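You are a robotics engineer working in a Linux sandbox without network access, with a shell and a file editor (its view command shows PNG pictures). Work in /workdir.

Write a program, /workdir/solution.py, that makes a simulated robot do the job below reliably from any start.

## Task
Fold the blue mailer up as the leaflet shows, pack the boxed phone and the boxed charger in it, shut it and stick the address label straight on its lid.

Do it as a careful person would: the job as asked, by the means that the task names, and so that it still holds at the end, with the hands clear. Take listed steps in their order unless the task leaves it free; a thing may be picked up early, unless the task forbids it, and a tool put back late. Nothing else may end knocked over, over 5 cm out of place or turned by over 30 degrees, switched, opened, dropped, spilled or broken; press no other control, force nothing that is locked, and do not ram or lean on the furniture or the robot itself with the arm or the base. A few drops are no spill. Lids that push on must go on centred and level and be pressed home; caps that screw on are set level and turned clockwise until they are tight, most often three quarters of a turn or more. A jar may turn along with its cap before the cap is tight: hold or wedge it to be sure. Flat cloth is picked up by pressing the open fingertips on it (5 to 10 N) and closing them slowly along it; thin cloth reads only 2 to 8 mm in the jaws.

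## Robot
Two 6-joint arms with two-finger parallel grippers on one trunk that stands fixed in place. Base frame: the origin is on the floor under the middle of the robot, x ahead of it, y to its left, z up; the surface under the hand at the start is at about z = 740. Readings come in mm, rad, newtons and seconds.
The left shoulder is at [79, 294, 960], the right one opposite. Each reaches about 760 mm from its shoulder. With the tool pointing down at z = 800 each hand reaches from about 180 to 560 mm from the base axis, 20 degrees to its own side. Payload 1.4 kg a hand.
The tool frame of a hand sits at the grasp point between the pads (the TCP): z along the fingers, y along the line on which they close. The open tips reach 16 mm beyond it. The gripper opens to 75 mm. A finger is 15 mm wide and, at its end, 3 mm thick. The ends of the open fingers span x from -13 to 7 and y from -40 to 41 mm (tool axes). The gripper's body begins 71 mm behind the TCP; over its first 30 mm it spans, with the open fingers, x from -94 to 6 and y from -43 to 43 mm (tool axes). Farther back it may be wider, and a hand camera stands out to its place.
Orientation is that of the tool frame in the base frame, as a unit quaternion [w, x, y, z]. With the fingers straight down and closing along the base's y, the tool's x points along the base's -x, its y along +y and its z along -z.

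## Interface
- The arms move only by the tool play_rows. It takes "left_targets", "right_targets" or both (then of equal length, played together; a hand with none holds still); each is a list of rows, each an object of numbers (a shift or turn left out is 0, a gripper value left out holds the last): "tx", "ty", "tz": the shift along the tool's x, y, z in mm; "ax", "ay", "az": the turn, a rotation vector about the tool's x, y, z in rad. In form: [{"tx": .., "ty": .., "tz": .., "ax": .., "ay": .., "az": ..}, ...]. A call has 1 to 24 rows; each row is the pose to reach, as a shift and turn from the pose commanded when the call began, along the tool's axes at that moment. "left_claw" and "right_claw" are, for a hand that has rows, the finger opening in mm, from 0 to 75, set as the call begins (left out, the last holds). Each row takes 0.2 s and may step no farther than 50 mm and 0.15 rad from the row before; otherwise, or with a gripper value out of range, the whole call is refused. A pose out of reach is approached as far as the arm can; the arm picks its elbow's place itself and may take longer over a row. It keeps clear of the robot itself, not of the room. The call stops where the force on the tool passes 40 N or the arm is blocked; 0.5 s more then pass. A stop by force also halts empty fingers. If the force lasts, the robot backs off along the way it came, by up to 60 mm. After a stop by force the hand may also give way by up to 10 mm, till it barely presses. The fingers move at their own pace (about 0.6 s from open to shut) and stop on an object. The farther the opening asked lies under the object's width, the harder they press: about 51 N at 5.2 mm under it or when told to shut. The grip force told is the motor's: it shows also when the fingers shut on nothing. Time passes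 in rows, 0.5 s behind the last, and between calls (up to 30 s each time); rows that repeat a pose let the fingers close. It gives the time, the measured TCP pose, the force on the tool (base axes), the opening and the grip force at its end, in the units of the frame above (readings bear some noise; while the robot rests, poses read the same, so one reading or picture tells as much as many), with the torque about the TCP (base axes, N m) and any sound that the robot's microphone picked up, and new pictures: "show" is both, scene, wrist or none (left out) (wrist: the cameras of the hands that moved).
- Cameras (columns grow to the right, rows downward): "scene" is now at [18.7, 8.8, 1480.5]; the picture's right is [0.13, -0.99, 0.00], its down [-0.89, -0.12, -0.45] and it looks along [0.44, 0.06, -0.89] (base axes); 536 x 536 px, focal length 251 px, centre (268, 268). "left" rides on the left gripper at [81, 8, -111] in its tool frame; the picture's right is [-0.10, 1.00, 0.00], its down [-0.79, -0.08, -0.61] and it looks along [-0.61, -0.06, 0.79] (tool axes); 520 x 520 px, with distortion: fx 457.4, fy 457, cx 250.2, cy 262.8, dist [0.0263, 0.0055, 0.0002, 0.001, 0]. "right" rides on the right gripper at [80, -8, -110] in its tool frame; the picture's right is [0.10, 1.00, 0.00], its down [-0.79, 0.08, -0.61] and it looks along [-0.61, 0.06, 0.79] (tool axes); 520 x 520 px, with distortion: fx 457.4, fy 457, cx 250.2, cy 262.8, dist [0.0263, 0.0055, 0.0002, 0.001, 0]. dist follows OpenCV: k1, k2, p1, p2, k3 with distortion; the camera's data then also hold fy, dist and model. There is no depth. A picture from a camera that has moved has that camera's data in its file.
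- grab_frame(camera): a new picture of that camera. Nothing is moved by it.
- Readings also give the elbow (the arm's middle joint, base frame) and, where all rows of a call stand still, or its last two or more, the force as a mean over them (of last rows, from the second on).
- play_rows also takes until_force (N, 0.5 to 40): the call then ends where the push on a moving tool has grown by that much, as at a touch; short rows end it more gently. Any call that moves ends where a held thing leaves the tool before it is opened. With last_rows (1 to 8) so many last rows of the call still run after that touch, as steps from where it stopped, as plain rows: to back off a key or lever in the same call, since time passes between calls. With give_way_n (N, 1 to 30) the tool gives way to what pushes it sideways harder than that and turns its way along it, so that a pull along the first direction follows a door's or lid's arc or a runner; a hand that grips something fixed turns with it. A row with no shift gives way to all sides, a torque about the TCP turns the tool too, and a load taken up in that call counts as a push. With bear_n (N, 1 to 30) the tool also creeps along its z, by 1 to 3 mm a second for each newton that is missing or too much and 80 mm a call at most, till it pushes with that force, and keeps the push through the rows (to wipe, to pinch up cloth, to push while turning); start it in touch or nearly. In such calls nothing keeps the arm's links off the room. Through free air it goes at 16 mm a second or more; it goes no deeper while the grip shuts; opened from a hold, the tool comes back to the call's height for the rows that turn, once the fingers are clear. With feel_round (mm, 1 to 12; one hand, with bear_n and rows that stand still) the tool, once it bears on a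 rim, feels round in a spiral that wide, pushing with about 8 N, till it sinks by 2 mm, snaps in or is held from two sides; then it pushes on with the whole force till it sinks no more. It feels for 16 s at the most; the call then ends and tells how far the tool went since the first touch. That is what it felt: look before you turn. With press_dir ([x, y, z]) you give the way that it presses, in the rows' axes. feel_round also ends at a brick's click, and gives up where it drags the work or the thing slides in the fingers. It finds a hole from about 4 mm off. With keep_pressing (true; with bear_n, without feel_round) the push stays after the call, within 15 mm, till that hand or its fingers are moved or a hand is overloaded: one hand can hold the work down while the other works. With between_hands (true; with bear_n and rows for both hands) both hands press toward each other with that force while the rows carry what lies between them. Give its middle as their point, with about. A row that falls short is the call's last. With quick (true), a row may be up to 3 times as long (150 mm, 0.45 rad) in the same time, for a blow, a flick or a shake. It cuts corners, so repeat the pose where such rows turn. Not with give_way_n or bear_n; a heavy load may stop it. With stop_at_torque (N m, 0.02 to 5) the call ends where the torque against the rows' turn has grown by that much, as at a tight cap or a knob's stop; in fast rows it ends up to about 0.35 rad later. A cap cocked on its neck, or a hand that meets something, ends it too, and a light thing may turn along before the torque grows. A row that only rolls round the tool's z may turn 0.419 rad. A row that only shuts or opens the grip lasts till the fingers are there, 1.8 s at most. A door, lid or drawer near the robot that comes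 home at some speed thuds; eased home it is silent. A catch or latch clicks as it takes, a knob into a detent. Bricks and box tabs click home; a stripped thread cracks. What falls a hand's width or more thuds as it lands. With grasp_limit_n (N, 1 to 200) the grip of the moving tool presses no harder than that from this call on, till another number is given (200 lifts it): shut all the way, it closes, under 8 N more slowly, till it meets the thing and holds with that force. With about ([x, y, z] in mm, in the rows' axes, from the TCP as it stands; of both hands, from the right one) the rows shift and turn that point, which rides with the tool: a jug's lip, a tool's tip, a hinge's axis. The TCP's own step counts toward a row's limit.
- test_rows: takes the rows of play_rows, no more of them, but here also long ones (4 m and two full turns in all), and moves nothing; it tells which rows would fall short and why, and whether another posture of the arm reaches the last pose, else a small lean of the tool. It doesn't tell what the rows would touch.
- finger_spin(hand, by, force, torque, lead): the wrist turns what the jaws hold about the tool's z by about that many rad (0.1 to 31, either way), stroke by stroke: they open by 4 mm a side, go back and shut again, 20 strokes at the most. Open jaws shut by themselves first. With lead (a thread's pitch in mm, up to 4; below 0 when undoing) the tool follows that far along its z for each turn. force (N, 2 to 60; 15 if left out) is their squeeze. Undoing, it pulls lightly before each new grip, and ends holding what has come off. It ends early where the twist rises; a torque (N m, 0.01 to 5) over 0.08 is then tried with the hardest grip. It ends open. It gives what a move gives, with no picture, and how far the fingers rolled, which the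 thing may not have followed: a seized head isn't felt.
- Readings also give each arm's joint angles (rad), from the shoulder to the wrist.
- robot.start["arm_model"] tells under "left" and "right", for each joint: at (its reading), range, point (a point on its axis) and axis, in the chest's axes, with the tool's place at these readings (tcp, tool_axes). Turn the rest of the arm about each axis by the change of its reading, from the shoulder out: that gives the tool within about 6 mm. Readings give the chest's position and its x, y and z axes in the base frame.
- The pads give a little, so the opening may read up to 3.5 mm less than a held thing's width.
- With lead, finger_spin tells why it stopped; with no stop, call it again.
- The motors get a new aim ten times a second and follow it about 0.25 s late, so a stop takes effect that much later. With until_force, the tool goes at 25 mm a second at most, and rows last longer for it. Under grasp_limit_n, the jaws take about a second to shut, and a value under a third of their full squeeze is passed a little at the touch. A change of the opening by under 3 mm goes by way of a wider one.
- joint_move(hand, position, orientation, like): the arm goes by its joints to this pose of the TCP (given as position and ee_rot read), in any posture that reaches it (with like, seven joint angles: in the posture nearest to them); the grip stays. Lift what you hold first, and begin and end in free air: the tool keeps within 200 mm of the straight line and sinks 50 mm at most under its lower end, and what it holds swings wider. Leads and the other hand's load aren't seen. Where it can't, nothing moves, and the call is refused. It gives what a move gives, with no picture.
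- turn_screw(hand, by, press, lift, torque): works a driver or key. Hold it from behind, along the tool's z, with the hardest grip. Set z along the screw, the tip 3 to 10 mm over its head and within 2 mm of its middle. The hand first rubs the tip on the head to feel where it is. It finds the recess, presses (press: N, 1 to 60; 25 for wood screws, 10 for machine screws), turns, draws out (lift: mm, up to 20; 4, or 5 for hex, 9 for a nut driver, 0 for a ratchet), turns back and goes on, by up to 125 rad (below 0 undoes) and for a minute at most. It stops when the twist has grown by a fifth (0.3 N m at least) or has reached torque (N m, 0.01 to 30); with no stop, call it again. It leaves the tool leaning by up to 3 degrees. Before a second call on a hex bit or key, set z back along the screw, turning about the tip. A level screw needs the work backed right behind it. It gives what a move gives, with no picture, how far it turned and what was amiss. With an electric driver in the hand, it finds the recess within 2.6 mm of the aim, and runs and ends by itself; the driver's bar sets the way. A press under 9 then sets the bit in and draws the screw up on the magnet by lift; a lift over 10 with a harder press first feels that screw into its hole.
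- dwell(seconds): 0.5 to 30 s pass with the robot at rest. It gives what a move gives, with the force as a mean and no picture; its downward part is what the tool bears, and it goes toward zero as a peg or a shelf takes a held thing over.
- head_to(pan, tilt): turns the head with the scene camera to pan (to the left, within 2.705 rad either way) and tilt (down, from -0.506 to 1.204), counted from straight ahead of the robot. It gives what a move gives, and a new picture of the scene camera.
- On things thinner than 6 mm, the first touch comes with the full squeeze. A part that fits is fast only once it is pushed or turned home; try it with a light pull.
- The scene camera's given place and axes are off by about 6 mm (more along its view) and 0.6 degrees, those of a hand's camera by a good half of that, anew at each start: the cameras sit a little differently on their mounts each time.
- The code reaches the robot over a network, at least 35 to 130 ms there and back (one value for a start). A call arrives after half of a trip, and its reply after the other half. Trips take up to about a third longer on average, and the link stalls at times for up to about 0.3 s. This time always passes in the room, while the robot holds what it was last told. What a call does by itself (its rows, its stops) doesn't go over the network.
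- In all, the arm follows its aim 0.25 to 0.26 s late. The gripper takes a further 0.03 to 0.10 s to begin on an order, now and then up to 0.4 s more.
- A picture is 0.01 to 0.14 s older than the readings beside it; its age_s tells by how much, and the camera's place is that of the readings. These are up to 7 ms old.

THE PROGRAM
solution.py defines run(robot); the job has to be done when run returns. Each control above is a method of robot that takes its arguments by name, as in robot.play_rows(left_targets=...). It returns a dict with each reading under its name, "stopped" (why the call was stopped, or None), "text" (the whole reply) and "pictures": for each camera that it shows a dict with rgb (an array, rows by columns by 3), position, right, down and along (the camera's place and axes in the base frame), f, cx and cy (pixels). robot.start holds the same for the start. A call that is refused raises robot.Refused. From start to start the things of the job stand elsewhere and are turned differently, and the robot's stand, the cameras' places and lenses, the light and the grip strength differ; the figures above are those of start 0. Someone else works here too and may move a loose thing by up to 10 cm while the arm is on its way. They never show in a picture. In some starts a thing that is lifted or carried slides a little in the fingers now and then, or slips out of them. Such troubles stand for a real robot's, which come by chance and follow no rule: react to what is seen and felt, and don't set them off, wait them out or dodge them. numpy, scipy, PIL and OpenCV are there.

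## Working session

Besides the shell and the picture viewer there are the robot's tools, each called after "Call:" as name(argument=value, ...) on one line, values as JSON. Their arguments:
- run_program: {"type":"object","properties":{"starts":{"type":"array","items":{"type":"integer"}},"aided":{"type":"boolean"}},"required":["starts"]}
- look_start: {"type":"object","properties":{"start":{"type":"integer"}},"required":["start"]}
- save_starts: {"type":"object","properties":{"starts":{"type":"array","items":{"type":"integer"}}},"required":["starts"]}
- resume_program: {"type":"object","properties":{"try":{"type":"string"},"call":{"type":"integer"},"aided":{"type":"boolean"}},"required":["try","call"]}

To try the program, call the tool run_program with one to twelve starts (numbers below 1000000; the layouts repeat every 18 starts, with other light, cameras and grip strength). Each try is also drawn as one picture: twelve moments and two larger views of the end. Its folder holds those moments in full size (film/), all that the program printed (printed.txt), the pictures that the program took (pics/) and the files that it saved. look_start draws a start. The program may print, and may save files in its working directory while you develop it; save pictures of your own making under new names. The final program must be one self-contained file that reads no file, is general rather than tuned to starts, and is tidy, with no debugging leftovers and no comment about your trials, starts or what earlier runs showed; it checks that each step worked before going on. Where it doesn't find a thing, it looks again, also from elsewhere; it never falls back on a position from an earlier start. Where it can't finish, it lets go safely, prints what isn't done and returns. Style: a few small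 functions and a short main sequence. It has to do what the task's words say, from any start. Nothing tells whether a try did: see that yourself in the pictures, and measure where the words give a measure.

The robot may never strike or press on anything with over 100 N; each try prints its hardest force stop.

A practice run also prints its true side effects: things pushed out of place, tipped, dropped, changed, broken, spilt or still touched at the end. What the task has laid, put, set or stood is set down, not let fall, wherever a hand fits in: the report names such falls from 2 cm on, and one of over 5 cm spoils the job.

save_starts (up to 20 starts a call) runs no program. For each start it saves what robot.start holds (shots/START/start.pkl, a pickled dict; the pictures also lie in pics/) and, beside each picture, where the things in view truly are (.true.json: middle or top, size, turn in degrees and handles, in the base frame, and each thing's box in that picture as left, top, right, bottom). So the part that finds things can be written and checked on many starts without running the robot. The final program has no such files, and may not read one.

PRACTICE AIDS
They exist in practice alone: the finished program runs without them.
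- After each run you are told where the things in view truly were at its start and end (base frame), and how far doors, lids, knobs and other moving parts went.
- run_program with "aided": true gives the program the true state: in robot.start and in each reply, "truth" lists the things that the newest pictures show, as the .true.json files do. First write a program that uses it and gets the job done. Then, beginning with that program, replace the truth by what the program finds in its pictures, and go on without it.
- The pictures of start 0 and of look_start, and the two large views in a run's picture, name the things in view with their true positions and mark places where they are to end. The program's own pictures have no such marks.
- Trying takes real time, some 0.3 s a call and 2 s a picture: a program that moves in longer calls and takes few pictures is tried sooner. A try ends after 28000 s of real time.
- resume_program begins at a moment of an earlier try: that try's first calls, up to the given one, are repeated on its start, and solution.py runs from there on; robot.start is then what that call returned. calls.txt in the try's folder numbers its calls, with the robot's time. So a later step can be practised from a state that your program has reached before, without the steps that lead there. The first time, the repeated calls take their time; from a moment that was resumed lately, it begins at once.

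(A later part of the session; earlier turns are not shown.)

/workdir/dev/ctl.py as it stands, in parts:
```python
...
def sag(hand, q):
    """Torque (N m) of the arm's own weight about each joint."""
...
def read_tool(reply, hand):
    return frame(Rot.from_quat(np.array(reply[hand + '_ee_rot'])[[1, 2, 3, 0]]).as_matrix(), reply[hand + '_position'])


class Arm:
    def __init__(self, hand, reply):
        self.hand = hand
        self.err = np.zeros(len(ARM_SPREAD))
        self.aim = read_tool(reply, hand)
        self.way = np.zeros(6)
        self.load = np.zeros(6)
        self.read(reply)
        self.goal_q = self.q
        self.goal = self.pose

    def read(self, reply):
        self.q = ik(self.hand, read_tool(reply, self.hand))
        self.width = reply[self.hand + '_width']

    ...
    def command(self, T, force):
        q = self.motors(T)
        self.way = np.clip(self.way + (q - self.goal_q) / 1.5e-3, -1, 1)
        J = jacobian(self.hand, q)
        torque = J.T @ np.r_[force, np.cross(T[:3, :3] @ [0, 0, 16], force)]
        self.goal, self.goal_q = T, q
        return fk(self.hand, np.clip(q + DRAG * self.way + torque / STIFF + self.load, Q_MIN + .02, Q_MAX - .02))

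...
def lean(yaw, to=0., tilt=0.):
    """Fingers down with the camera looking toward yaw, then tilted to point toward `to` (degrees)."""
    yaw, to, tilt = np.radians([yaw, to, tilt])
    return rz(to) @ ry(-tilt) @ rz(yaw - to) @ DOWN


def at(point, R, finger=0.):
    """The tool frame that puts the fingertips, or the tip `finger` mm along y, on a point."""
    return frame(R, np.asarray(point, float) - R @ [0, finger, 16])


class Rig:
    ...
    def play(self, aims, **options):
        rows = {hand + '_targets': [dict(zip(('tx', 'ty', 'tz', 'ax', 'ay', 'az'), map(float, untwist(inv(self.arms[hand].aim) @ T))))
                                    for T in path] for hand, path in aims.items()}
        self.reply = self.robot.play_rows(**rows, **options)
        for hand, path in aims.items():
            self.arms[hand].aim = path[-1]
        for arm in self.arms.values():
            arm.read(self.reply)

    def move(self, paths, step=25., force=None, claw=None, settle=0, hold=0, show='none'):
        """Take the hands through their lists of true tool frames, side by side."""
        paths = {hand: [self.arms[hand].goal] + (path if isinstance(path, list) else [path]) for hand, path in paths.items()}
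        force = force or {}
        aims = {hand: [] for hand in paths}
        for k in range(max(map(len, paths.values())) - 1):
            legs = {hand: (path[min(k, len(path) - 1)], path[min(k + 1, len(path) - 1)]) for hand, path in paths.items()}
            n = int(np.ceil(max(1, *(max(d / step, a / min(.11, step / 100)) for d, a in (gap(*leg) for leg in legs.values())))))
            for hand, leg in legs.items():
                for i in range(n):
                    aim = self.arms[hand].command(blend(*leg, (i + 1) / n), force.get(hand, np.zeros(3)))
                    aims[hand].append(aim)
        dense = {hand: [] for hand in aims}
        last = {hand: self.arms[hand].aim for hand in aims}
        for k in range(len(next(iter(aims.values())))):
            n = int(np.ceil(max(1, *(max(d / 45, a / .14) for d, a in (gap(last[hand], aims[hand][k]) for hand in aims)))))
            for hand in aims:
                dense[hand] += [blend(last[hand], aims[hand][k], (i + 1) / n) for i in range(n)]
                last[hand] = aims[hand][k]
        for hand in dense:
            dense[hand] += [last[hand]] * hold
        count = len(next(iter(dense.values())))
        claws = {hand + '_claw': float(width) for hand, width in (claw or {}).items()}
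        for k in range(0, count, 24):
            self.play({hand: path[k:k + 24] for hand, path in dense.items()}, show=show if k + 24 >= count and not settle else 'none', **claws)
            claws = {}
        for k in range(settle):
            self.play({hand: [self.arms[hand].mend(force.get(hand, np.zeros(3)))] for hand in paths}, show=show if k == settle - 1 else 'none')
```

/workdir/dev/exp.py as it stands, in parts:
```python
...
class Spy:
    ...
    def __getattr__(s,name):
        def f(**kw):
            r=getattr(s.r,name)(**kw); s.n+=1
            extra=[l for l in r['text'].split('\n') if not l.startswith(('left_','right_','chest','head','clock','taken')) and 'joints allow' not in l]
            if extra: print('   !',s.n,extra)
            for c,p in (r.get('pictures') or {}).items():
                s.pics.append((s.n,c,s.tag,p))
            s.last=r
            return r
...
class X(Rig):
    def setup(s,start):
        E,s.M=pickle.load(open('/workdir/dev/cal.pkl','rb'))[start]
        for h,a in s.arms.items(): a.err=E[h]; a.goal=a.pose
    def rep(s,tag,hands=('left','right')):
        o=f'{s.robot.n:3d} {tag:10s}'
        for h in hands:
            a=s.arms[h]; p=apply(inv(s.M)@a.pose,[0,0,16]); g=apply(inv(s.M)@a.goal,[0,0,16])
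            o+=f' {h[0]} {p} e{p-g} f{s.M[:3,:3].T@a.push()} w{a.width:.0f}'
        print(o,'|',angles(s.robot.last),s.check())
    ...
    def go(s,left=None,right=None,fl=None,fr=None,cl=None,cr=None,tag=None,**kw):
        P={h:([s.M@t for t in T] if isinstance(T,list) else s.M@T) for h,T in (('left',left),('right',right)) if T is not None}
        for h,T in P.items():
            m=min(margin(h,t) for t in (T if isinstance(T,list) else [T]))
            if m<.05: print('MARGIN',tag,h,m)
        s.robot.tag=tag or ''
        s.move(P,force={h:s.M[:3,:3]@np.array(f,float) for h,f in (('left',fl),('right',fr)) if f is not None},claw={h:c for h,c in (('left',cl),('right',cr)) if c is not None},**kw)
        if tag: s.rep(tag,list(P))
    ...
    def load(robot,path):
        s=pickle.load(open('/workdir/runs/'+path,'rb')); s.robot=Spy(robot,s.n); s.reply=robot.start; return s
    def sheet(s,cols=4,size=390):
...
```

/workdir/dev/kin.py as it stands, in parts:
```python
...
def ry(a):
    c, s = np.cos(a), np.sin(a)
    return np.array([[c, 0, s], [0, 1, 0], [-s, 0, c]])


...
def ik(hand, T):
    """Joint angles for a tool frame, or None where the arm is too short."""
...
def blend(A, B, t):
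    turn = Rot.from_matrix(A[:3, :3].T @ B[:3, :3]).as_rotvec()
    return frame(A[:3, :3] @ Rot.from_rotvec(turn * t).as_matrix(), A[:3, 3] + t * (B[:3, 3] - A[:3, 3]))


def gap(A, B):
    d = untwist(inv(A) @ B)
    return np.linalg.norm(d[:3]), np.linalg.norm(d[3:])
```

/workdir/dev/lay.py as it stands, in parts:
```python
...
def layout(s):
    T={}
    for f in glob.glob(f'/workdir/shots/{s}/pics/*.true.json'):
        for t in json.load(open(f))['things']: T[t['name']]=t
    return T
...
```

View /workdir/v/mosaic.png

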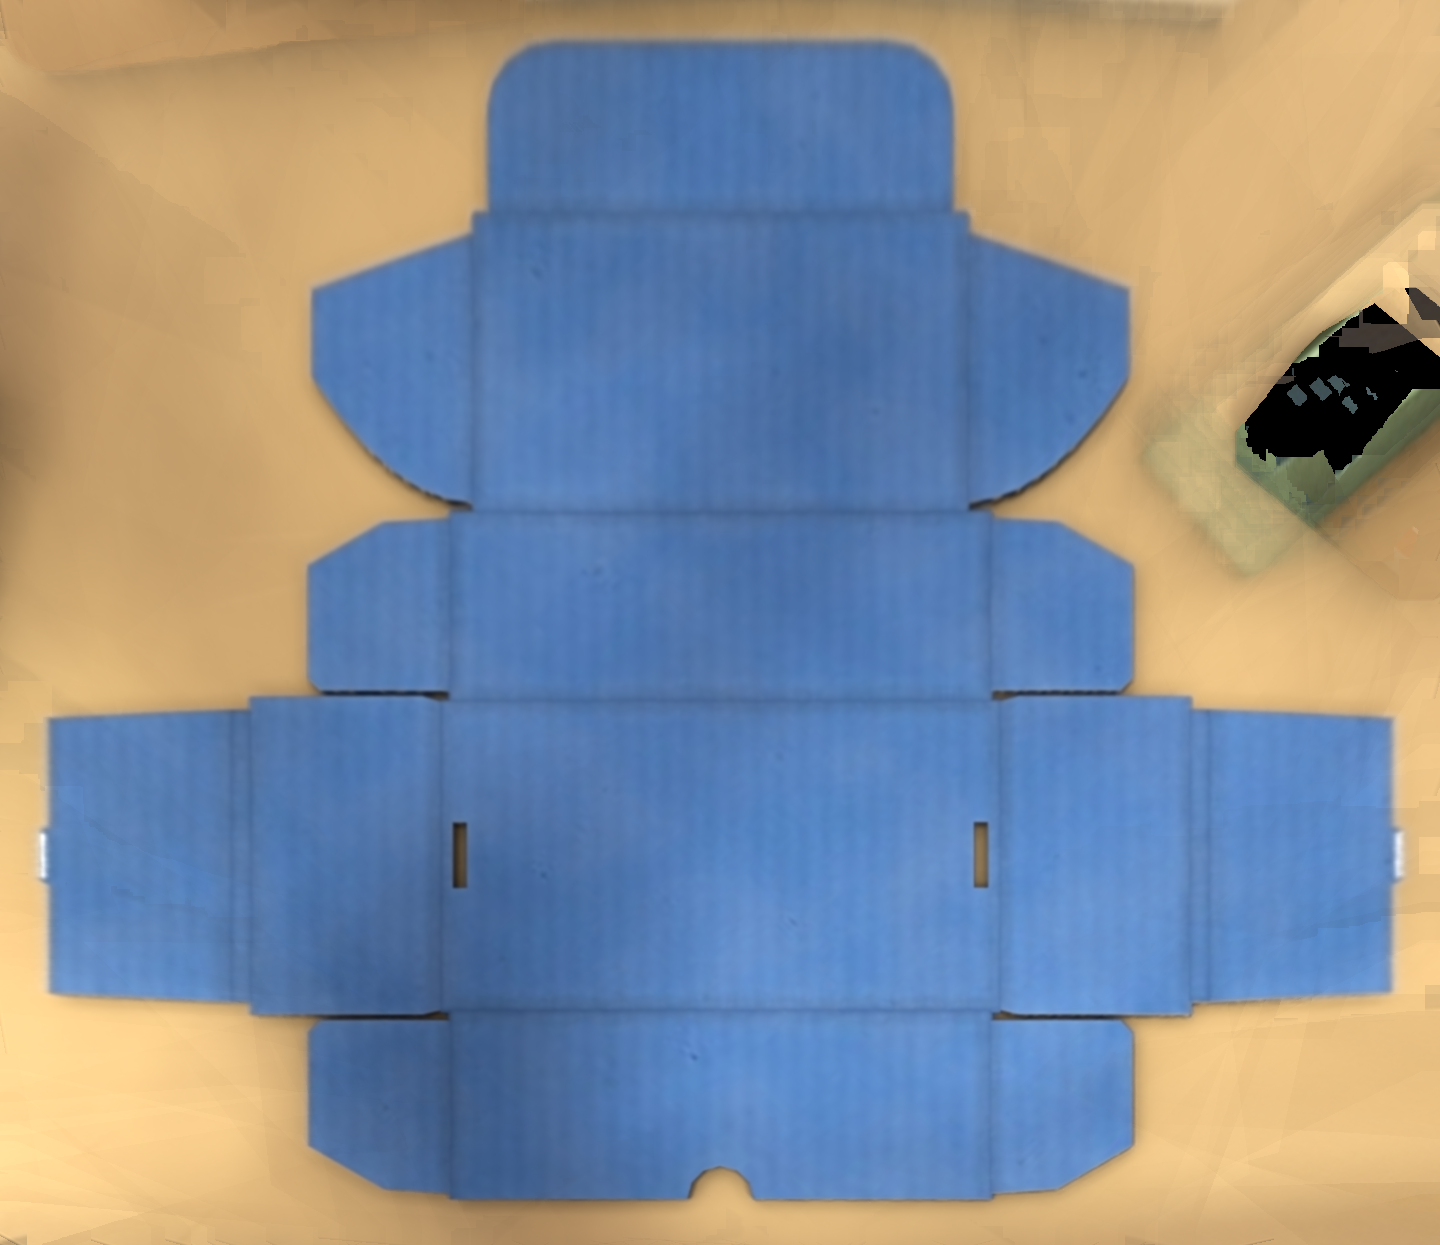

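View /workdir/runs/019_start0/film.png

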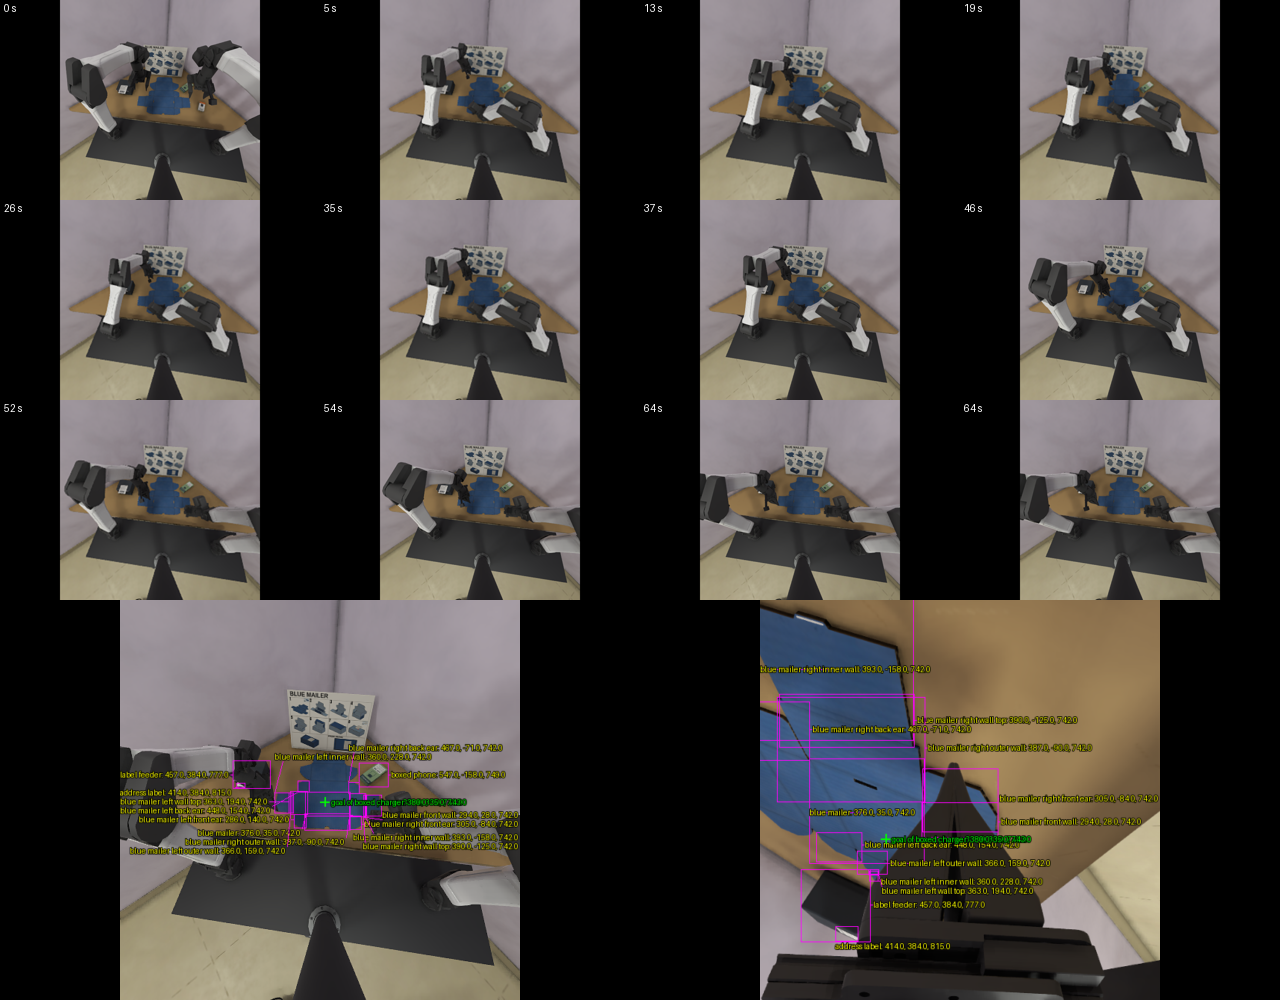

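```bash
cd /workdir && python3 - <<'E'
import re
s=open('dev/ctl.py').read()
s=s.replace("torque = J.T @ np.r_[force, np.cross(T[:3, :3] @ [0, 0, 16], force)]","torque = J.T @ np.r_[force[:3], np.cross(T[:3, :3] @ [0, 0, 16], force[:3]) + (force[3:] if len(force) > 3 else 0)]")
s=s.replace("settle=0, hold=0, show='none'):","settle=0, hold=0, show='none', **options):")
s=s.replace("not settle else 'none', **claws)","not settle else 'none', **claws, **options)")
open('dev/ctl.py','w').write(s)
s=open('dev/exp.py').read()
s=s.replace("force={h:s.M[:3,:3]@np.array(f,float) for","force={h:(np.array(f,float).reshape(-1,3)@s.M[:3,:3].T).ravel() for")
s+='''
def wr(*pairs):
    """wrench about the tip centre from (offset, force) pairs"""
    return np.r_[sum(np.array(f,float) for o,f in pairs),sum(np.cross(o,f) for o,f in pairs)]
'''
open('dev/exp.py','w').write(s)
E
cat > solution.py <<'E'
import sys; sys.path.insert(0,'/workdir/dev')
from exp import *
def run(robot):
    x=X(Spy(robot)); x.setup('start0')
    y=45
    def R(a): return ry(np.radians(a))@lean(-90)
    sg=np.sign(R(0)[0,1])   # tool y along +x?
    def P(a,w,z=3): return at([-42,y,z],R(a),sg*w/2)
    def F(a,n,l=0):
        j=R(a)[:,1]*sg*36
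        return wr((j,[0,0,-n-l]),(-j,ry(np.radians(a))@[0,0,l]))
    x.go(left=P(-2.3,75,50),right=at([-50,-220,120],lean(0)),cl=75,cr=0)
    x.go(left=P(-2.3,75,10),step=15,settle=2,tag='over')
    x.go(left=P(-2.8,75,3),fl=F(0,22,-2),step=4,tag='press',show='both')
    x.go(left=P(-2.8,73,3),fl=F(0,22,-2),cl=0,grasp_limit_n=14,hold=5,tag='close',show='both')
    for a,l in ((3,3),(8,6),(14,8),(20,8),(28,7),(36,6)):
        x.go(left=P(a,x.arms['left'].width),fl=F(a,22,l),step=6,tag=f'lift{a}',show='both' if a in(14,36) else 'none')
        print(x.reply['left_finger_force'],x.reply['left_contact_force'])
    x.go(left=P(36,x.arms['left'].width),fl=F(36,5,0),cl=75,tag='open')
    x.go(left=P(36,75,60),tag='up',show='both')
    x.sheet()
E
cat dev/last.sh
```

```text
#!/bin/bash
d=$(ls -d /workdir/runs/*/ | sort | tail -1); echo $d; cut -c1-${1:-220} $d/log.txt; tail -4 $d/printed.txt | cut -c1-200
```

Call:
run_program(starts=[0], aided=true)

```text
start 0: the program ran to its end; ended at 25 s after 14 calls; force stops 1, the hardest at 40 N; side effects: none; picture: runs/020_start0/film.png
truly, at the start (base frame, mm): blue mailer middle [376.0, 36.0, 741.0], turned -86.0 degrees; boxed phone middle [547.0, -158.0, 749.0], turned 46.0 degrees; blue mailer inside top [380.0, 37.0, 743.0], turned -86.0 degrees; boxed charger middle [366.0, -279.0, 750.0], turned 77.0 degrees; address label middle [414.0, 384.0, 815.0], turned -90.0 degrees; blue mailer left wall top middle [363.0, 196.0, 741.0], turned to -0.0 degrees (shut 90.0, open 0.0); blue mailer left outer wall middle [366.0, 161.0, 741.0], turned to -0.0 degrees (shut 90.0, open 0.0); blue mailer left inner wall middle [360.0, 229.0, 741.0], turned to -0.0 degrees (shut 90.0, open 0.0); blue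 mailer left front ear middle [286.0, 142.0, 741.0], turned to -0.0 degrees (shut 90.0, open 0.0); blue mailer left back ear middle [448.0, 155.0, 741.0], turned to 0.0 degrees (shut 90.0, open 0.0); blue mailer front wall middle [293.0, 30.0, 741.0], turned to 0.0 degrees (shut 90.0, open 0.0); blue mailer right front ear middle [303.0, -82.0, 741.0], turned to -0.0 degrees (shut 90.0, open 0.0); blue mailer back wall middle [459.0, 43.0, 741.0], turned to -0.0 degrees (shut 90.0, open 0.0); blue mailer left lid wing middle [531.0, 154.0, 741.0], turned to 0.0 degrees (shut 90.0, open 0.0); label feeder middle [457.0, 384.0, 777.0], turned -90.0 degrees; blue mailer right inner wall middle [391.0, -157.0, 741.0], turned to -0.0 degrees (shut 90.0, open 0.0)
truly, at the end (base frame, mm): blue mailer middle [379.0, 36.0, 742.0], turned -86.0 degrees; boxed phone middle [547.0, -158.0, 749.0], turned 46.0 degrees; blue mailer inside top [383.0, 36.0, 743.0], turned -86.0 degrees; boxed charger middle [366.0, -279.0, 750.0], turned 77.0 degrees; blue mailer right inner wall middle [394.0, -158.0, 742.0], turned to 0.0 degrees (shut 90.0, open 0.0); blue mailer front wall middle [297.0, 29.0, 742.0], turned to 0.2 degrees (shut 90.0, open 0.0); blue mailer right wall top middle [391.0, -124.0, 742.0], turned to 0.0 degrees (shut 90.0, open 0.0); blue mailer left front ear middle [289.0, 141.0, 742.0], turned to 0.0 degrees (shut 90.0, open 0.0); blue mailer right outer wall middle [389.0, -89.0, 742.0], turned to 0.0 degrees (shut 90.0, open 0.0); blue mailer right front ear middle [307.0, -83.0, 742.0], turned to 0.0 degrees (shut 90.0, open 0.0); blue mailer left outer wall middle [370.0, 160.0, 742.0], turned to 0.0 degrees (shut 90.0, open 0.0); blue mailer back wall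 middle [462.0, 42.0, 741.0], turned to 0.0 degrees (shut 90.0, open 0.0); blue mailer left wall top middle [367.0, 195.0, 742.0], turned to -0.0 degrees (shut 90.0, open 0.0); blue mailer left back ear middle [452.0, 154.0, 742.0], turned to 0.0 degrees (shut 90.0, open 0.0); blue mailer right back ear middle [469.0, -70.0, 742.0], turned to 0.0 degrees (shut 90.0, open 0.0); blue mailer left inner wall middle [364.0, 229.0, 742.0], turned to -0.0 degrees (shut 90.0, open 0.0)
truly, parts that move: blue mailer left wall top turns from 90 (shut) to 0 (open) degrees: -0 at the start, -0 to -0 on the way, -0 at the end; blue mailer left outer wall turns from 90 (shut) to 0 (open) degrees: -0 at the start, -0 to 0.1 on the way, 0 at the end; blue mailer left inner wall turns from 90 (shut) to 0 (open) degrees: -0 at the start, -0 to -0 on the way, -0 at the end; blue mailer left front ear turns from 90 (shut) to 0 (open) degrees: -0 at the start, -0 to -0 on the way, 0 at the end; blue mailer left back ear turns from 90 (shut) to 0 (open) degrees: 0 at the start, 0 to 0 on the way, 0 at the end; blue mailer front wall turns from 90 (shut) to 0 (open) degrees: 0 at the start, 0 to 0.2 on the way, 0.2 at the end; blue mailer right front ear turns from 90 (shut) to 0 (open) degrees: -0 at the start, -0 to -0 on the way, 0 at the end; blue mailer back wall turns from 90 (shut) to 0 (open) degrees: -0 at the start, -0 to -0 on the way, 0 at the end
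```

```bash
cd /workdir && dev/last.sh
```

```text
/workdir/runs/020_start0/
  4 over       l [-80.4  45.9   6.1] e[-0.9  0.9 -2.4] f[-0.  -0.2  1.4] w75 | M[376, 36, 741] 4 t0  
  5 press      l [-86.7  43.4   0.5] e[-7.2 -1.6 -0.7] f[ -2.4   0.3 -25.1] w75 | M[376, 36, 741] 4 t0  
   ! 6 ['stops so far: 1, the hardest at 40 N', 'stopped in row 1 (left hand): the force on the tool passed its limit at 40 N (the readings are from after the stop); the commanded pose is now the measured one']
  6 close      l [-83.1  44.    3.7] e[-4.6 -1.   2.5] f[ -2.5   0.1 -27.4] w72 | M[375, 36, 742] 4 t0  
   ! 7 ['stops so far: 1, the hardest at 40 N']
  7 lift3      l [-82.2  38.7   8.8] e[-4.3 -6.3  3.9] f[ -4.1  -0.1 -24.9] w72 | M[375, 36, 742] 4 t0  
0.0 [-1.5, 0.3, -0.9]
   ! 8 ['stops so far: 1, the hardest at 40 N']
  8 lift8      l [-74.1  33.3  11.6] e[  3.4 -11.7   3.6] f[ -5.   -0.4 -23.1] w72 | M[375, 36, 742] 4 t0  
0.0 [-0.8, -0.5, -0.8]
   ! 9 ['stops so far: 1, the hardest at 40 N']
  9 lift14     l [-59.1  26.7  14. ] e[ 17.8 -18.3   2.3] f[ -5.4  -0.9 -20.5] w72 | M[375, 36, 742] 4 t0  
0.0 [-3.9, 3.7, 0.3]
   ! 10 ['stops so far: 1, the hardest at 40 N']
 10 lift20     l [-39.2  19.1  13. ] e[ 36.6 -25.9  -2.2] f[ -5.5  -1.3 -20.7] w72 | M[375, 36, 742] 4 t0  
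0.0 [-8.1, 5.0, 1.6]
   ! 11 ['stops so far: 1, the hardest at 40 N']
 11 lift28     l [-18.1  11.9  13.6] e[ 55.6 -33.1  -6.3] f[ -5.4  -1.5 -19.5] w72 | M[376, 36, 741] 4 t0  
0.0 [-9.1, 4.6, 2.3]
   ! 12 ['stops so far: 1, the hardest at 40 N']
 12 lift36     l [-8.9 10.1 15.9] e[ 62.1 -34.9  -8.2] f[ -4.9  -1.8 -21.1] w72 | M[379, 36, 741] 4 t0  
0.1 [-10.9, 4.2, 6.2]
   ! 13 ['stops so far: 1, the hardest at 40 N']
 13 open       l [-38.7  23.7  42.9] e[ 32.2 -21.3  18.9] f[ -7.1  -0.6 -11.5] w75 | M[379, 36, 742] 4 t0  
MARGIN up left 0.03435884882884399
   ! 14 ['stops so far: 1, the hardest at 40 N']
 14 up         l [-55.4  27.6 125.6] e[ 16.9 -17.4  43.6] f[ -7.3  -0.5 -12.5] w75 | M[379, 36, 742] 4 t0  
```

```bash
cd /workdir && python3 - <<'E'
import sys,pickle; sys.path.insert(0,'dev')
from ctl import *
np.set_printoptions(precision=1,suppress=True,linewidth=200)
C=pickle.load(open('dev/cal.pkl','rb'))
for s,(E,M) in C.items():
    for h,e in E.items(): print(s,h,'off',e[:6]*1e3,'flex',e[6:12]*1e3,'gain',e[12:18]*1e3,'lash',e[18:24]*1e3,'\n   base',e[24:30]*[1,1,1,1e3,1e3,1e3],'cam',e[30:]*[1,1,1,1e3,1e3,1e3])
print(sag('left',ik('left',at([300,80,743],lean(-90)))))
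E
cat dev/raw.py; sed -n 1,12p runs/020_start0/calls.txt | cut -c1-250; ls runs/020_start0/pics; cat runs/020_start0/pics/*5_left.json | head -50
```

```text
start0 left off [ -2.4  12.8 -22.6  20.3   4.7  10.3] flex [-0.   1.1  3.4 10.9  9.2  0.6] gain [ 0.4  1.   5.   0.8 -6.7  0.1] lash [-3.2 -2.4 -1.9 -1.6 -0.9 -2.5] 
   base [  2.5  -0.3  -0.7  -1.8 -21.1   0.3] cam [ 1.5  0.2 -0.2  5.4  2.5 -0.1]
start0 right off [  7.9  -3.9   5.8 -16.1   7.1 -78.5] flex [-0.   0.9  0.4 13.7  5.1  1.2] gain [ 2.2  3.   2.7  0.6 -6.5 -0. ] lash [-2.5 -0.6 -0.2 -0.6 -0.1 -2.7] 
   base [ -0.2   0.1   0.4  -1.3 -15.8   0.8] cam [ 6.2 -0.5 -4.4 -0.6 -3.9 -0.4]
start3 left off [  6.8  -5.9  -5.8 -33.3 -10.  -13.5] flex [0.  1.  1.4 3.8 4.7 2.3] gain [-3.6  4.7  3.5 -1.4 -5.4 -0.4] lash [-2.7 -2.1 -1.  -2.1 -0.9 -2.1] 
   base [-5.2 -0.   0.2  4.9 -6.8 -0.7] cam [-1.5 -0.3 -2.4 -0.2 -0.3  0.2]
start3 right off [  5.   -8.1  -6.2  10.2  19.8 -49. ] flex [-0.   2.8  1.4  8.3  9.8  1.9] gain [ -3.8 -13.4   1.8  -3.7  -2.8   0.1] lash [-1.9 -1.1 -0.6 -1.2 -0.8 -1. ] 
   base [  0.7   2.    0.3  -2.1 -19.1   0.5] cam [ 7.7  0.4 -0.3  3.9  1.3 -0.4]
[ 0.   8.   3.3 -0.1 -0.1  0. ]
import pickle, numpy as np
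from kin import *
def tool(r,h):
    return frame(Rot.from_quat(np.array(r[h+'_ee_rot'])[[1,2,3,0]]).as_matrix(), r[h+'_position'])
def joints(r,h): return np.delete(r[h+'_joint angles'],2)
def row(A,B): return dict(zip(['tx','ty','tz','ax','ay','az'], map(float, untwist(inv(A)@B))))
class Raw:
    def __init__(s, robot):
        s.robot=robot; s.r=robot.start; s.cmd={h:tool(s.r,h) for h in SIDE}; s.log=[dict(r=s.r,cmd=dict(s.cmd),tag='start')]
    def go(s, tag='', step=30, astep=0.12, hold=0, left=None, right=None, **kw):
        G={h:T for h,T in (('left',left),('right',right)) if T is not None}
        n=1
        for h,T in G.items():
            d,a=gap(s.cmd[h],T); n=max(n,int(np.ceil(d/step)),int(np.ceil(a/astep)))
        P={h:[blend(s.cmd[h],T,(i+1)/n) for i in range(n)]+[T]*hold for h,T in G.items()}
        n+=hold
        for k in range(0,n,24):
            a=dict(kw)
            if k+24<n: a.pop('show',None)
            s.r=s.robot.play_rows(**{h+'_targets':[row(s.cmd[h],T) for T in P[h][k:k+24]] for h in G}, **a)
            for h in G: s.cmd[h]=P[h][k:k+24][-1]
            s.log.append(dict(r=s.r,cmd=dict(s.cmd),tag=tag))
            extra=[l for l in s.r['text'].split('\n') if not l.startswith(('left_','right_','chest','head','clock')) and 'joints allow' not in l]
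            if extra: print(tag,extra)
        return s.r
    def save(s): pickle.dump(s.log,open('log.pkl','wb'))
1 3.5 s play_rows
2 4.7 s play_rows
3 5.5 s play_rows
4 6.3 s play_rows
5 8.4 s play_rows
6 10.0 s play_rows
7 11.7 s play_rows
8 13.4 s play_rows
9 15.0 s play_rows
10 16.8 s play_rows
11 18.8 s play_rows
12 20.6 s play_rows
000_left.json
000_left.png
000_right.json
000_right.png
000_scene.json
000_scene.png
006_left.json
006_left.png
006_scene.json
006_scene.png
007_left.json
007_left.png
007_scene.json
007_scene.png
010_left.json
010_left.png
010_scene.json
010_scene.png
013_left.json
013_left.png
013_scene.json
013_scene.png
015_left.json
015_left.png
015_scene.json
015_scene.png
{"position": [375.7, 144.6, 969.4], "right": [0.888, -0.0889, -0.4512], "down": [0.2481, -0.7336, 0.6327], "along": [-0.3872, -0.6738, -0.6294], "f": 457.4, "cx": 250.2, "cy": 262.8, "fy": 457.0, "dist": [0.0263, 0.0055, 0.0002, 0.001, 0], "model": "radial", "age_s": 0.029}
```

View /workdir/v/s0.png

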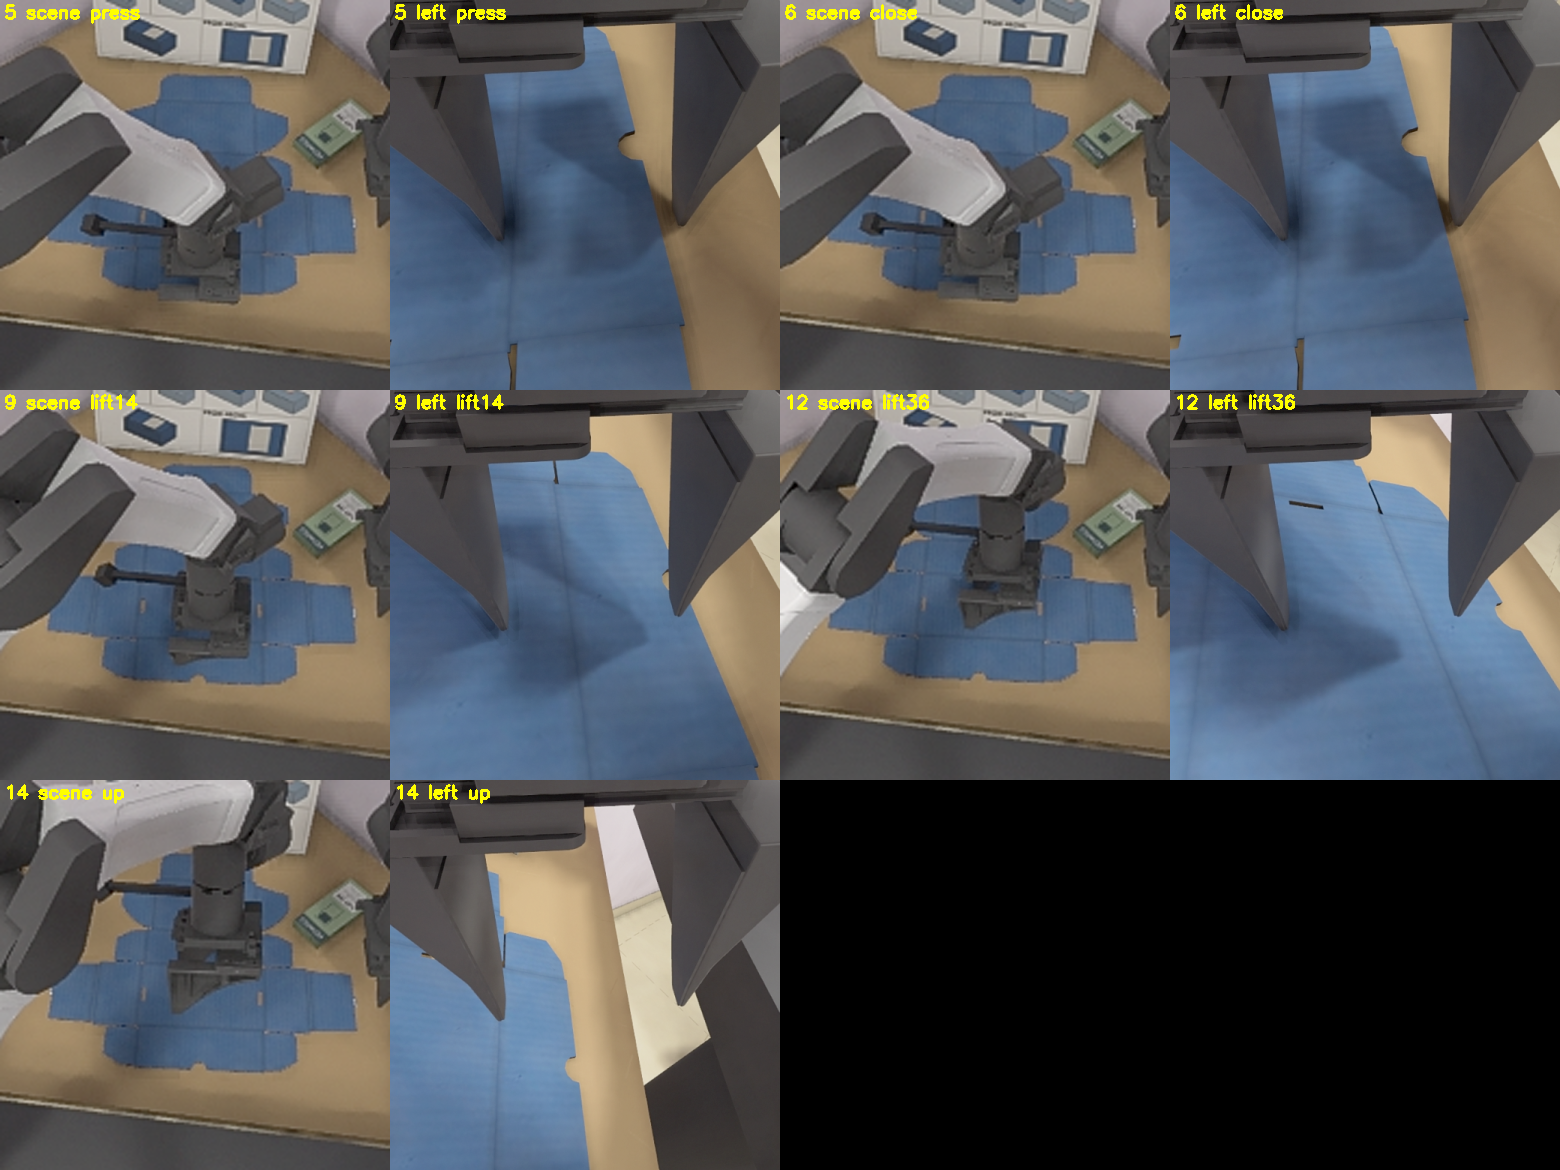

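```bash
cd /workdir && python3 - <<'E'
s=open('dev/ctl.py').read()
s=s.replace("""        self.load = np.zeros(6)
""","""        self.load = np.zeros(6)
        self.wrench = np.zeros(6)
""")
s=s.replace("""        for arm in self.arms.values():
            arm.read(self.reply)
""","""        for arm in self.arms.values():
            arm.read(self.reply)
        if 'now the measured' in self.reply['text']:
            for hand in aims:
                arm = self.arms[hand]
                arm.aim, arm.goal, arm.goal_q, arm.wrench = read_tool(self.reply, hand), arm.pose, arm.q, np.zeros(6)
""")
s=s.replace("""        force = force or {}
""","""        force = {hand: np.resize(np.r_[(force or {}).get(hand, np.zeros(3)), 0, 0, 0], 6) for hand in paths}
        begin = {hand: self.arms[hand].wrench for hand in paths}
        count = max(map(len, paths.values())) - 1
""")
s=s.replace("""        for k in range(max(map(len, paths.values())) - 1):
            legs""","""        for k in range(count):
            legs""")
s=s.replace("""for d, a in (gap(*leg) for leg in legs.values())))))
            for hand, leg""","""for d, a in (gap(*leg) for leg in legs.values())),
                                *(np.linalg.norm((force[hand] - begin[hand])[:3]) / 7 / count for hand in paths))))
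            for hand, leg""")
s=s.replace("""aim = self.arms[hand].command(blend(*leg, (i + 1) / n), force.get(hand, np.zeros(3)))""","""aim = self.arms[hand].command(blend(*leg, (i + 1) / n), begin[hand] + (force[hand] - begin[hand]) * (k + (i + 1) / n) / count)""")
s=s.replace("self.goal, self.goal_q = T, q","self.goal, self.goal_q, self.wrench = T, q, force")
open('dev/ctl.py','w').write(s)
s=open('dev/exp.py').read()
s=s.replace("w{a.width:.0f}'","w{a.width:.0f} r{np.linalg.norm(s.reply[h+\"_contact_force\"]):.0f}'")
s=s.replace("'taken')","'taken','stops so')")
open('dev/exp.py','w').write(s)
s=open('solution.py').read()
s=s.replace("    x.go(left=P(-2.8,75,3),fl=F(0,22,-2),step=4,tag='press',show='both')\n","    x.go(left=P(-2.8,75,1),step=4,tag='touch')\n    x.go(left=P(-2.8,75,3),fl=F(0,17,-2),step=4,tag='press')\n").replace('F(0,22','F(0,17').replace('F(a,22','F(a,17').replace("x.go(left=P(36,75,60)","x.go(left=P(36,75,8))\n    x.go(left=P(15,75,70)")
open('solution.py','w').write(s)
E
```

```text
(no output)
```

Call:
run_program(starts=[0], aided=true)

```text
start 0: the program ran to its end; ended at 32 s after 16 calls; force stops 0; side effects: none; picture: runs/021_start0/film.png
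truly, at the start (base frame, mm): blue mailer middle [376.0, 36.0, 741.0], turned -86.0 degrees; boxed phone middle [547.0, -158.0, 749.0], turned 46.0 degrees; blue mailer inside top [380.0, 37.0, 743.0], turned -86.0 degrees; boxed charger middle [366.0, -279.0, 750.0], turned 77.0 degrees; address label middle [414.0, 384.0, 815.0], turned -90.0 degrees; blue mailer left wall top middle [363.0, 196.0, 741.0], turned to -0.0 degrees (shut 90.0, open 0.0); blue mailer left outer wall middle [366.0, 161.0, 741.0], turned to -0.0 degrees (shut 90.0, open 0.0); blue mailer left inner wall middle [360.0, 229.0, 741.0], turned to -0.0 degrees (shut 90.0, open 0.0); blue mailer left front ear middle [286.0, 142.0, 741.0], turned to -0.0 degrees (shut 90.0, open 0.0); blue mailer left back ear middle [448.0, 155.0, 741.0], turned to 0.0 degrees (shut 90.0, open 0.0); blue mailer front wall middle [293.0, 30.0, 741.0], turned to 0.0 degrees (shut 90.0, open 0.0); blue mailer right front ear middle [303.0, -82.0, 741.0], turned to -0.0 degrees (shut 90.0, open 0.0); blue mailer back wall middle [459.0, 43.0, 741.0], turned to -0.0 degrees (shut 90.0, open 0.0); blue mailer left lid wing middle [531.0, 154.0, 741.0], turned to 0.0 degrees (shut 90.0, open 0.0); label feeder middle [457.0, 384.0, 777.0], turned -90.0 degrees; blue mailer right inner wall middle [391.0, -157.0, 741.0], turned to -0.0 degrees (shut 90.0, open 0.0)
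truly, at the end (base frame, mm): blue mailer middle [375.0, 36.0, 742.0], turned -85.0 degrees; boxed phone middle [547.0, -158.0, 749.0], turned 46.0 degrees; blue mailer inside top [379.0, 36.0, 743.0], turned -85.0 degrees; boxed charger middle [366.0, -279.0, 750.0], turned 77.0 degrees; blue mailer front wall middle [294.0, 30.0, 750.0], turned to 16.4 degrees (shut 90.0, open 0.0); blue mailer left front ear middle [286.0, 142.0, 750.0], turned to 0.0 degrees (shut 90.0, open 0.0); blue mailer right inner wall middle [390.0, -157.0, 742.0], turned to -0.0 degrees (shut 90.0, open 0.0); blue mailer left outer wall middle [365.0, 161.0, 742.0], turned to 0.0 degrees (shut 90.0, open 0.0); blue mailer right wall top middle [387.0, -123.0, 742.0], turned to -0.0 degrees (shut 90.0, open 0.0); blue mailer right front ear middle [304.0, -82.0, 750.0], turned to 0.0 degrees (shut 90.0, open 0.0); blue mailer left wall top middle [362.0, 195.0, 742.0], turned to -0.0 degrees (shut 90.0, open 0.0); blue mailer right outer wall middle [385.0, -89.0, 742.0], turned to 0.1 degrees (shut 90.0, open 0.0); blue mailer back wall middle [458.0, 43.0, 742.0], turned to -0.0 degrees (shut 90.0, open 0.0); blue mailer left inner wall middle [359.0, 229.0, 742.0], turned to -0.0 degrees (shut 90.0, open 0.0); blue mailer left back ear middle [447.0, 155.0, 742.0], turned to 0.0 degrees (shut 90.0, open 0.0); blue mailer right back ear middle [465.0, -70.0, 742.0], turned to -0.0 degrees (shut 90.0, open 0.0)
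truly, parts that move: blue mailer left wall top turns from 90 (shut) to 0 (open) degrees: -0 at the start, -0 to -0 on the way, -0 at the end; blue mailer left outer wall turns from 90 (shut) to 0 (open) degrees: -0 at the start, -0 to 0.1 on the way, 0 at the end; blue mailer left inner wall turns from 90 (shut) to 0 (open) degrees: -0 at the start, -0 to -0 on the way, -0 at the end; blue mailer left front ear turns from 90 (shut) to 0 (open) degrees: -0 at the start, -0 to -0 on the way, 0 at the end; blue mailer left back ear turns from 90 (shut) to 0 (open) degrees: 0 at the start, 0 to 0 on the way, 0 at the end; blue mailer front wall turns from 90 (shut) to 0 (open) degrees: 0 at the start, 0 to 40.9 on the way, 16.4 at the end; blue mailer right front ear turns from 90 (shut) to 0 (open) degrees: -0 at the start, -0 to -0 on the way, 0 at the end; blue mailer back wall turns from 90 (shut) to 0 (open) degrees: -0 at the start, -0 to -0 on the way, -0 at the end
```

```bash
cd /workdir && dev/last.sh
```

```text
/workdir/runs/021_start0/
  4 over       l [-81.   46.7   6. ] e[-1.5  1.7 -2.5] f[-0.1 -0.1  1.4] w75 r8 | M[376, 36, 741] 4 t0  
  5 touch      l [-81.   46.2   3.1] e[-1.5  1.2  3.9] f[ 0.8  0.  -3.1] w75 r7 | M[376, 36, 741] 4 t0  
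  6 press      l [-83.8  47.    0.3] e[-4.3  2.  -0.9] f[ -1.9  -0.2 -16.2] w75 r13 | M[376, 36, 741] 4 t0  
  7 close      l [-82.6  46.6   0.4] e[-4.1  1.6 -0.8] f[ -2.1  -0.3 -16. ] w68 r16 | M[374, 36, 741] 5 t0  
  8 lift3      l [-81.8  46.6   4.4] e[-5.9  1.6 -0.4] f[ -3.5  -0.3 -18.9] w67 r20 | M[374, 36, 741] 5 t0 F=7 
10.7 [-5.4, 1.2, 19.5]
  9 lift8      l [-81.   46.8   7.8] e[-5.7  1.8  0.1] f[ -3.6  -0.6 -17.5] w67 r19 | M[374, 36, 741] 5 t0 F=13 
9.7 [-4.7, 1.2, 18.1]
 10 lift14     l [-81.9  46.5  11.2] e[-7.3  1.5  0.1] f[ -2.3  -0.5 -16.8] w61 r16 | M[374, 36, 741] 5 t0 F=20 
6.3 [-1.1, -1.3, 16.3]
 11 lift20     l [-80.   47.   13.6] e[-9.6  2.   0.3] f[ -0.6  -0.7 -14.8] w60 r19 | M[374, 36, 741] 5 t0 F=25 
13.5 [-5.7, 1.0, 18.1]
 12 lift28     l [-76.5  47.4  16.8] e[-8.1  2.4 -0.2] f[  0.8  -0.9 -14.9] w60 r21 | M[374, 36, 741] 5 t0 F=33 
12.0 [-8.9, 1.7, 18.6]
 13 lift36     l [-73.1  47.4  19.3] e[-7.   2.4 -1.3] f[  2.4  -0.9 -14.1] w60 r22 | M[374, 36, 741] 5 t0 F=41 
11.3 [-11.2, 3.1, 18.5]
 14 open       l [-79.3  47.2  26.6] e[-13.1   2.2   6.1] f[ 1.6  0.2 -5.6] w74 r9 | M[375, 36, 742] 5 t0 F=16 
 16 up         l [-79.7  45.2  79.4] e[-1.5  0.2 -0.4] f[ 0.2 -0.1  0.6] w75 r7 | M[375, 36, 742] 5 t0 F=16 
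```

```bash
cd /workdir
python3 dev/lay.py; python3 - <<'E'
import sys; sys.path.insert(0,'/workdir/dev')
from lay import *
for s in range(18):
    T=layout(s); m=T['blue mailer']; o=f"{s:2d} M{[int(v) for v in m['centre'][:2]]} {m['yaw']+90:4.0f}"
    for n in ('label feeder','boxed phone','boxed charger','mailer leaflet'):
        if n in T: o+=f" | {n.split()[1][:4]} {[int(a-b) for a,b in zip(T[n]['centre'][:2],(0,m['centre'][1]))]} {T[n]['yaw']:.0f}"
    print(o)
E
```

```text
 0 M[376, 36]    4 | feed [457, 348] -90 | phon [547, -194] 46 | char [366, -315] 77
 1 M[463, 248]   -8 | phon [478, -372] -39 | char [563, -231] 147
 2 M[428, 134]   17 | phon [393, -385] -35 | char [574, -360] -20
 3 M[367, 50]   -6 | phon [354, -370] 104 | char [474, -231] -45
 4 M[440, -14]  -15 | phon [364, -288] 64 | char [546, -316] -28
 5 M[419, 102]  -31 | phon [368, -290] 177 | char [546, -306] 47
 6 M[364, 65]   33 | phon [240, -279] -38 | char [351, -325] 174
 7 M[420, 10]   11 | phon [402, -375] 33 | char [501, -324] -18
 8 M[440, 92]   20 | phon [627, -196] -108 | char [430, -329] 1
 9 M[317, 37]  -30 | phon [257, -318] -20 | char [465, -390] 142
10 M[416, 26]   18 | phon [413, -405] -5 | char [514, -274] -82
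11 M[371, 120]  -27 | phon [282, -420] 60 | char [437, -367] 45
12 M[390, 119]   28 | phon [291, -350] 127 | char [499, -376] -146
13 M[410, 77]  -10 | phon [329, -287] 108 | char [478, -296] -45
14 M[403, 11]  -21 | phon [408, -288] -83 | char [563, -259] -2
15 M[295, 89]   37 | phon [254, -361] 104 | char [449, -299] -104
16 M[413, 56]   36 | phon [326, -371] -23 | char [474, -273] 163
17 M[362, 111]  -16 | phon [363, -353] -59 | char [548, -257] 154
```

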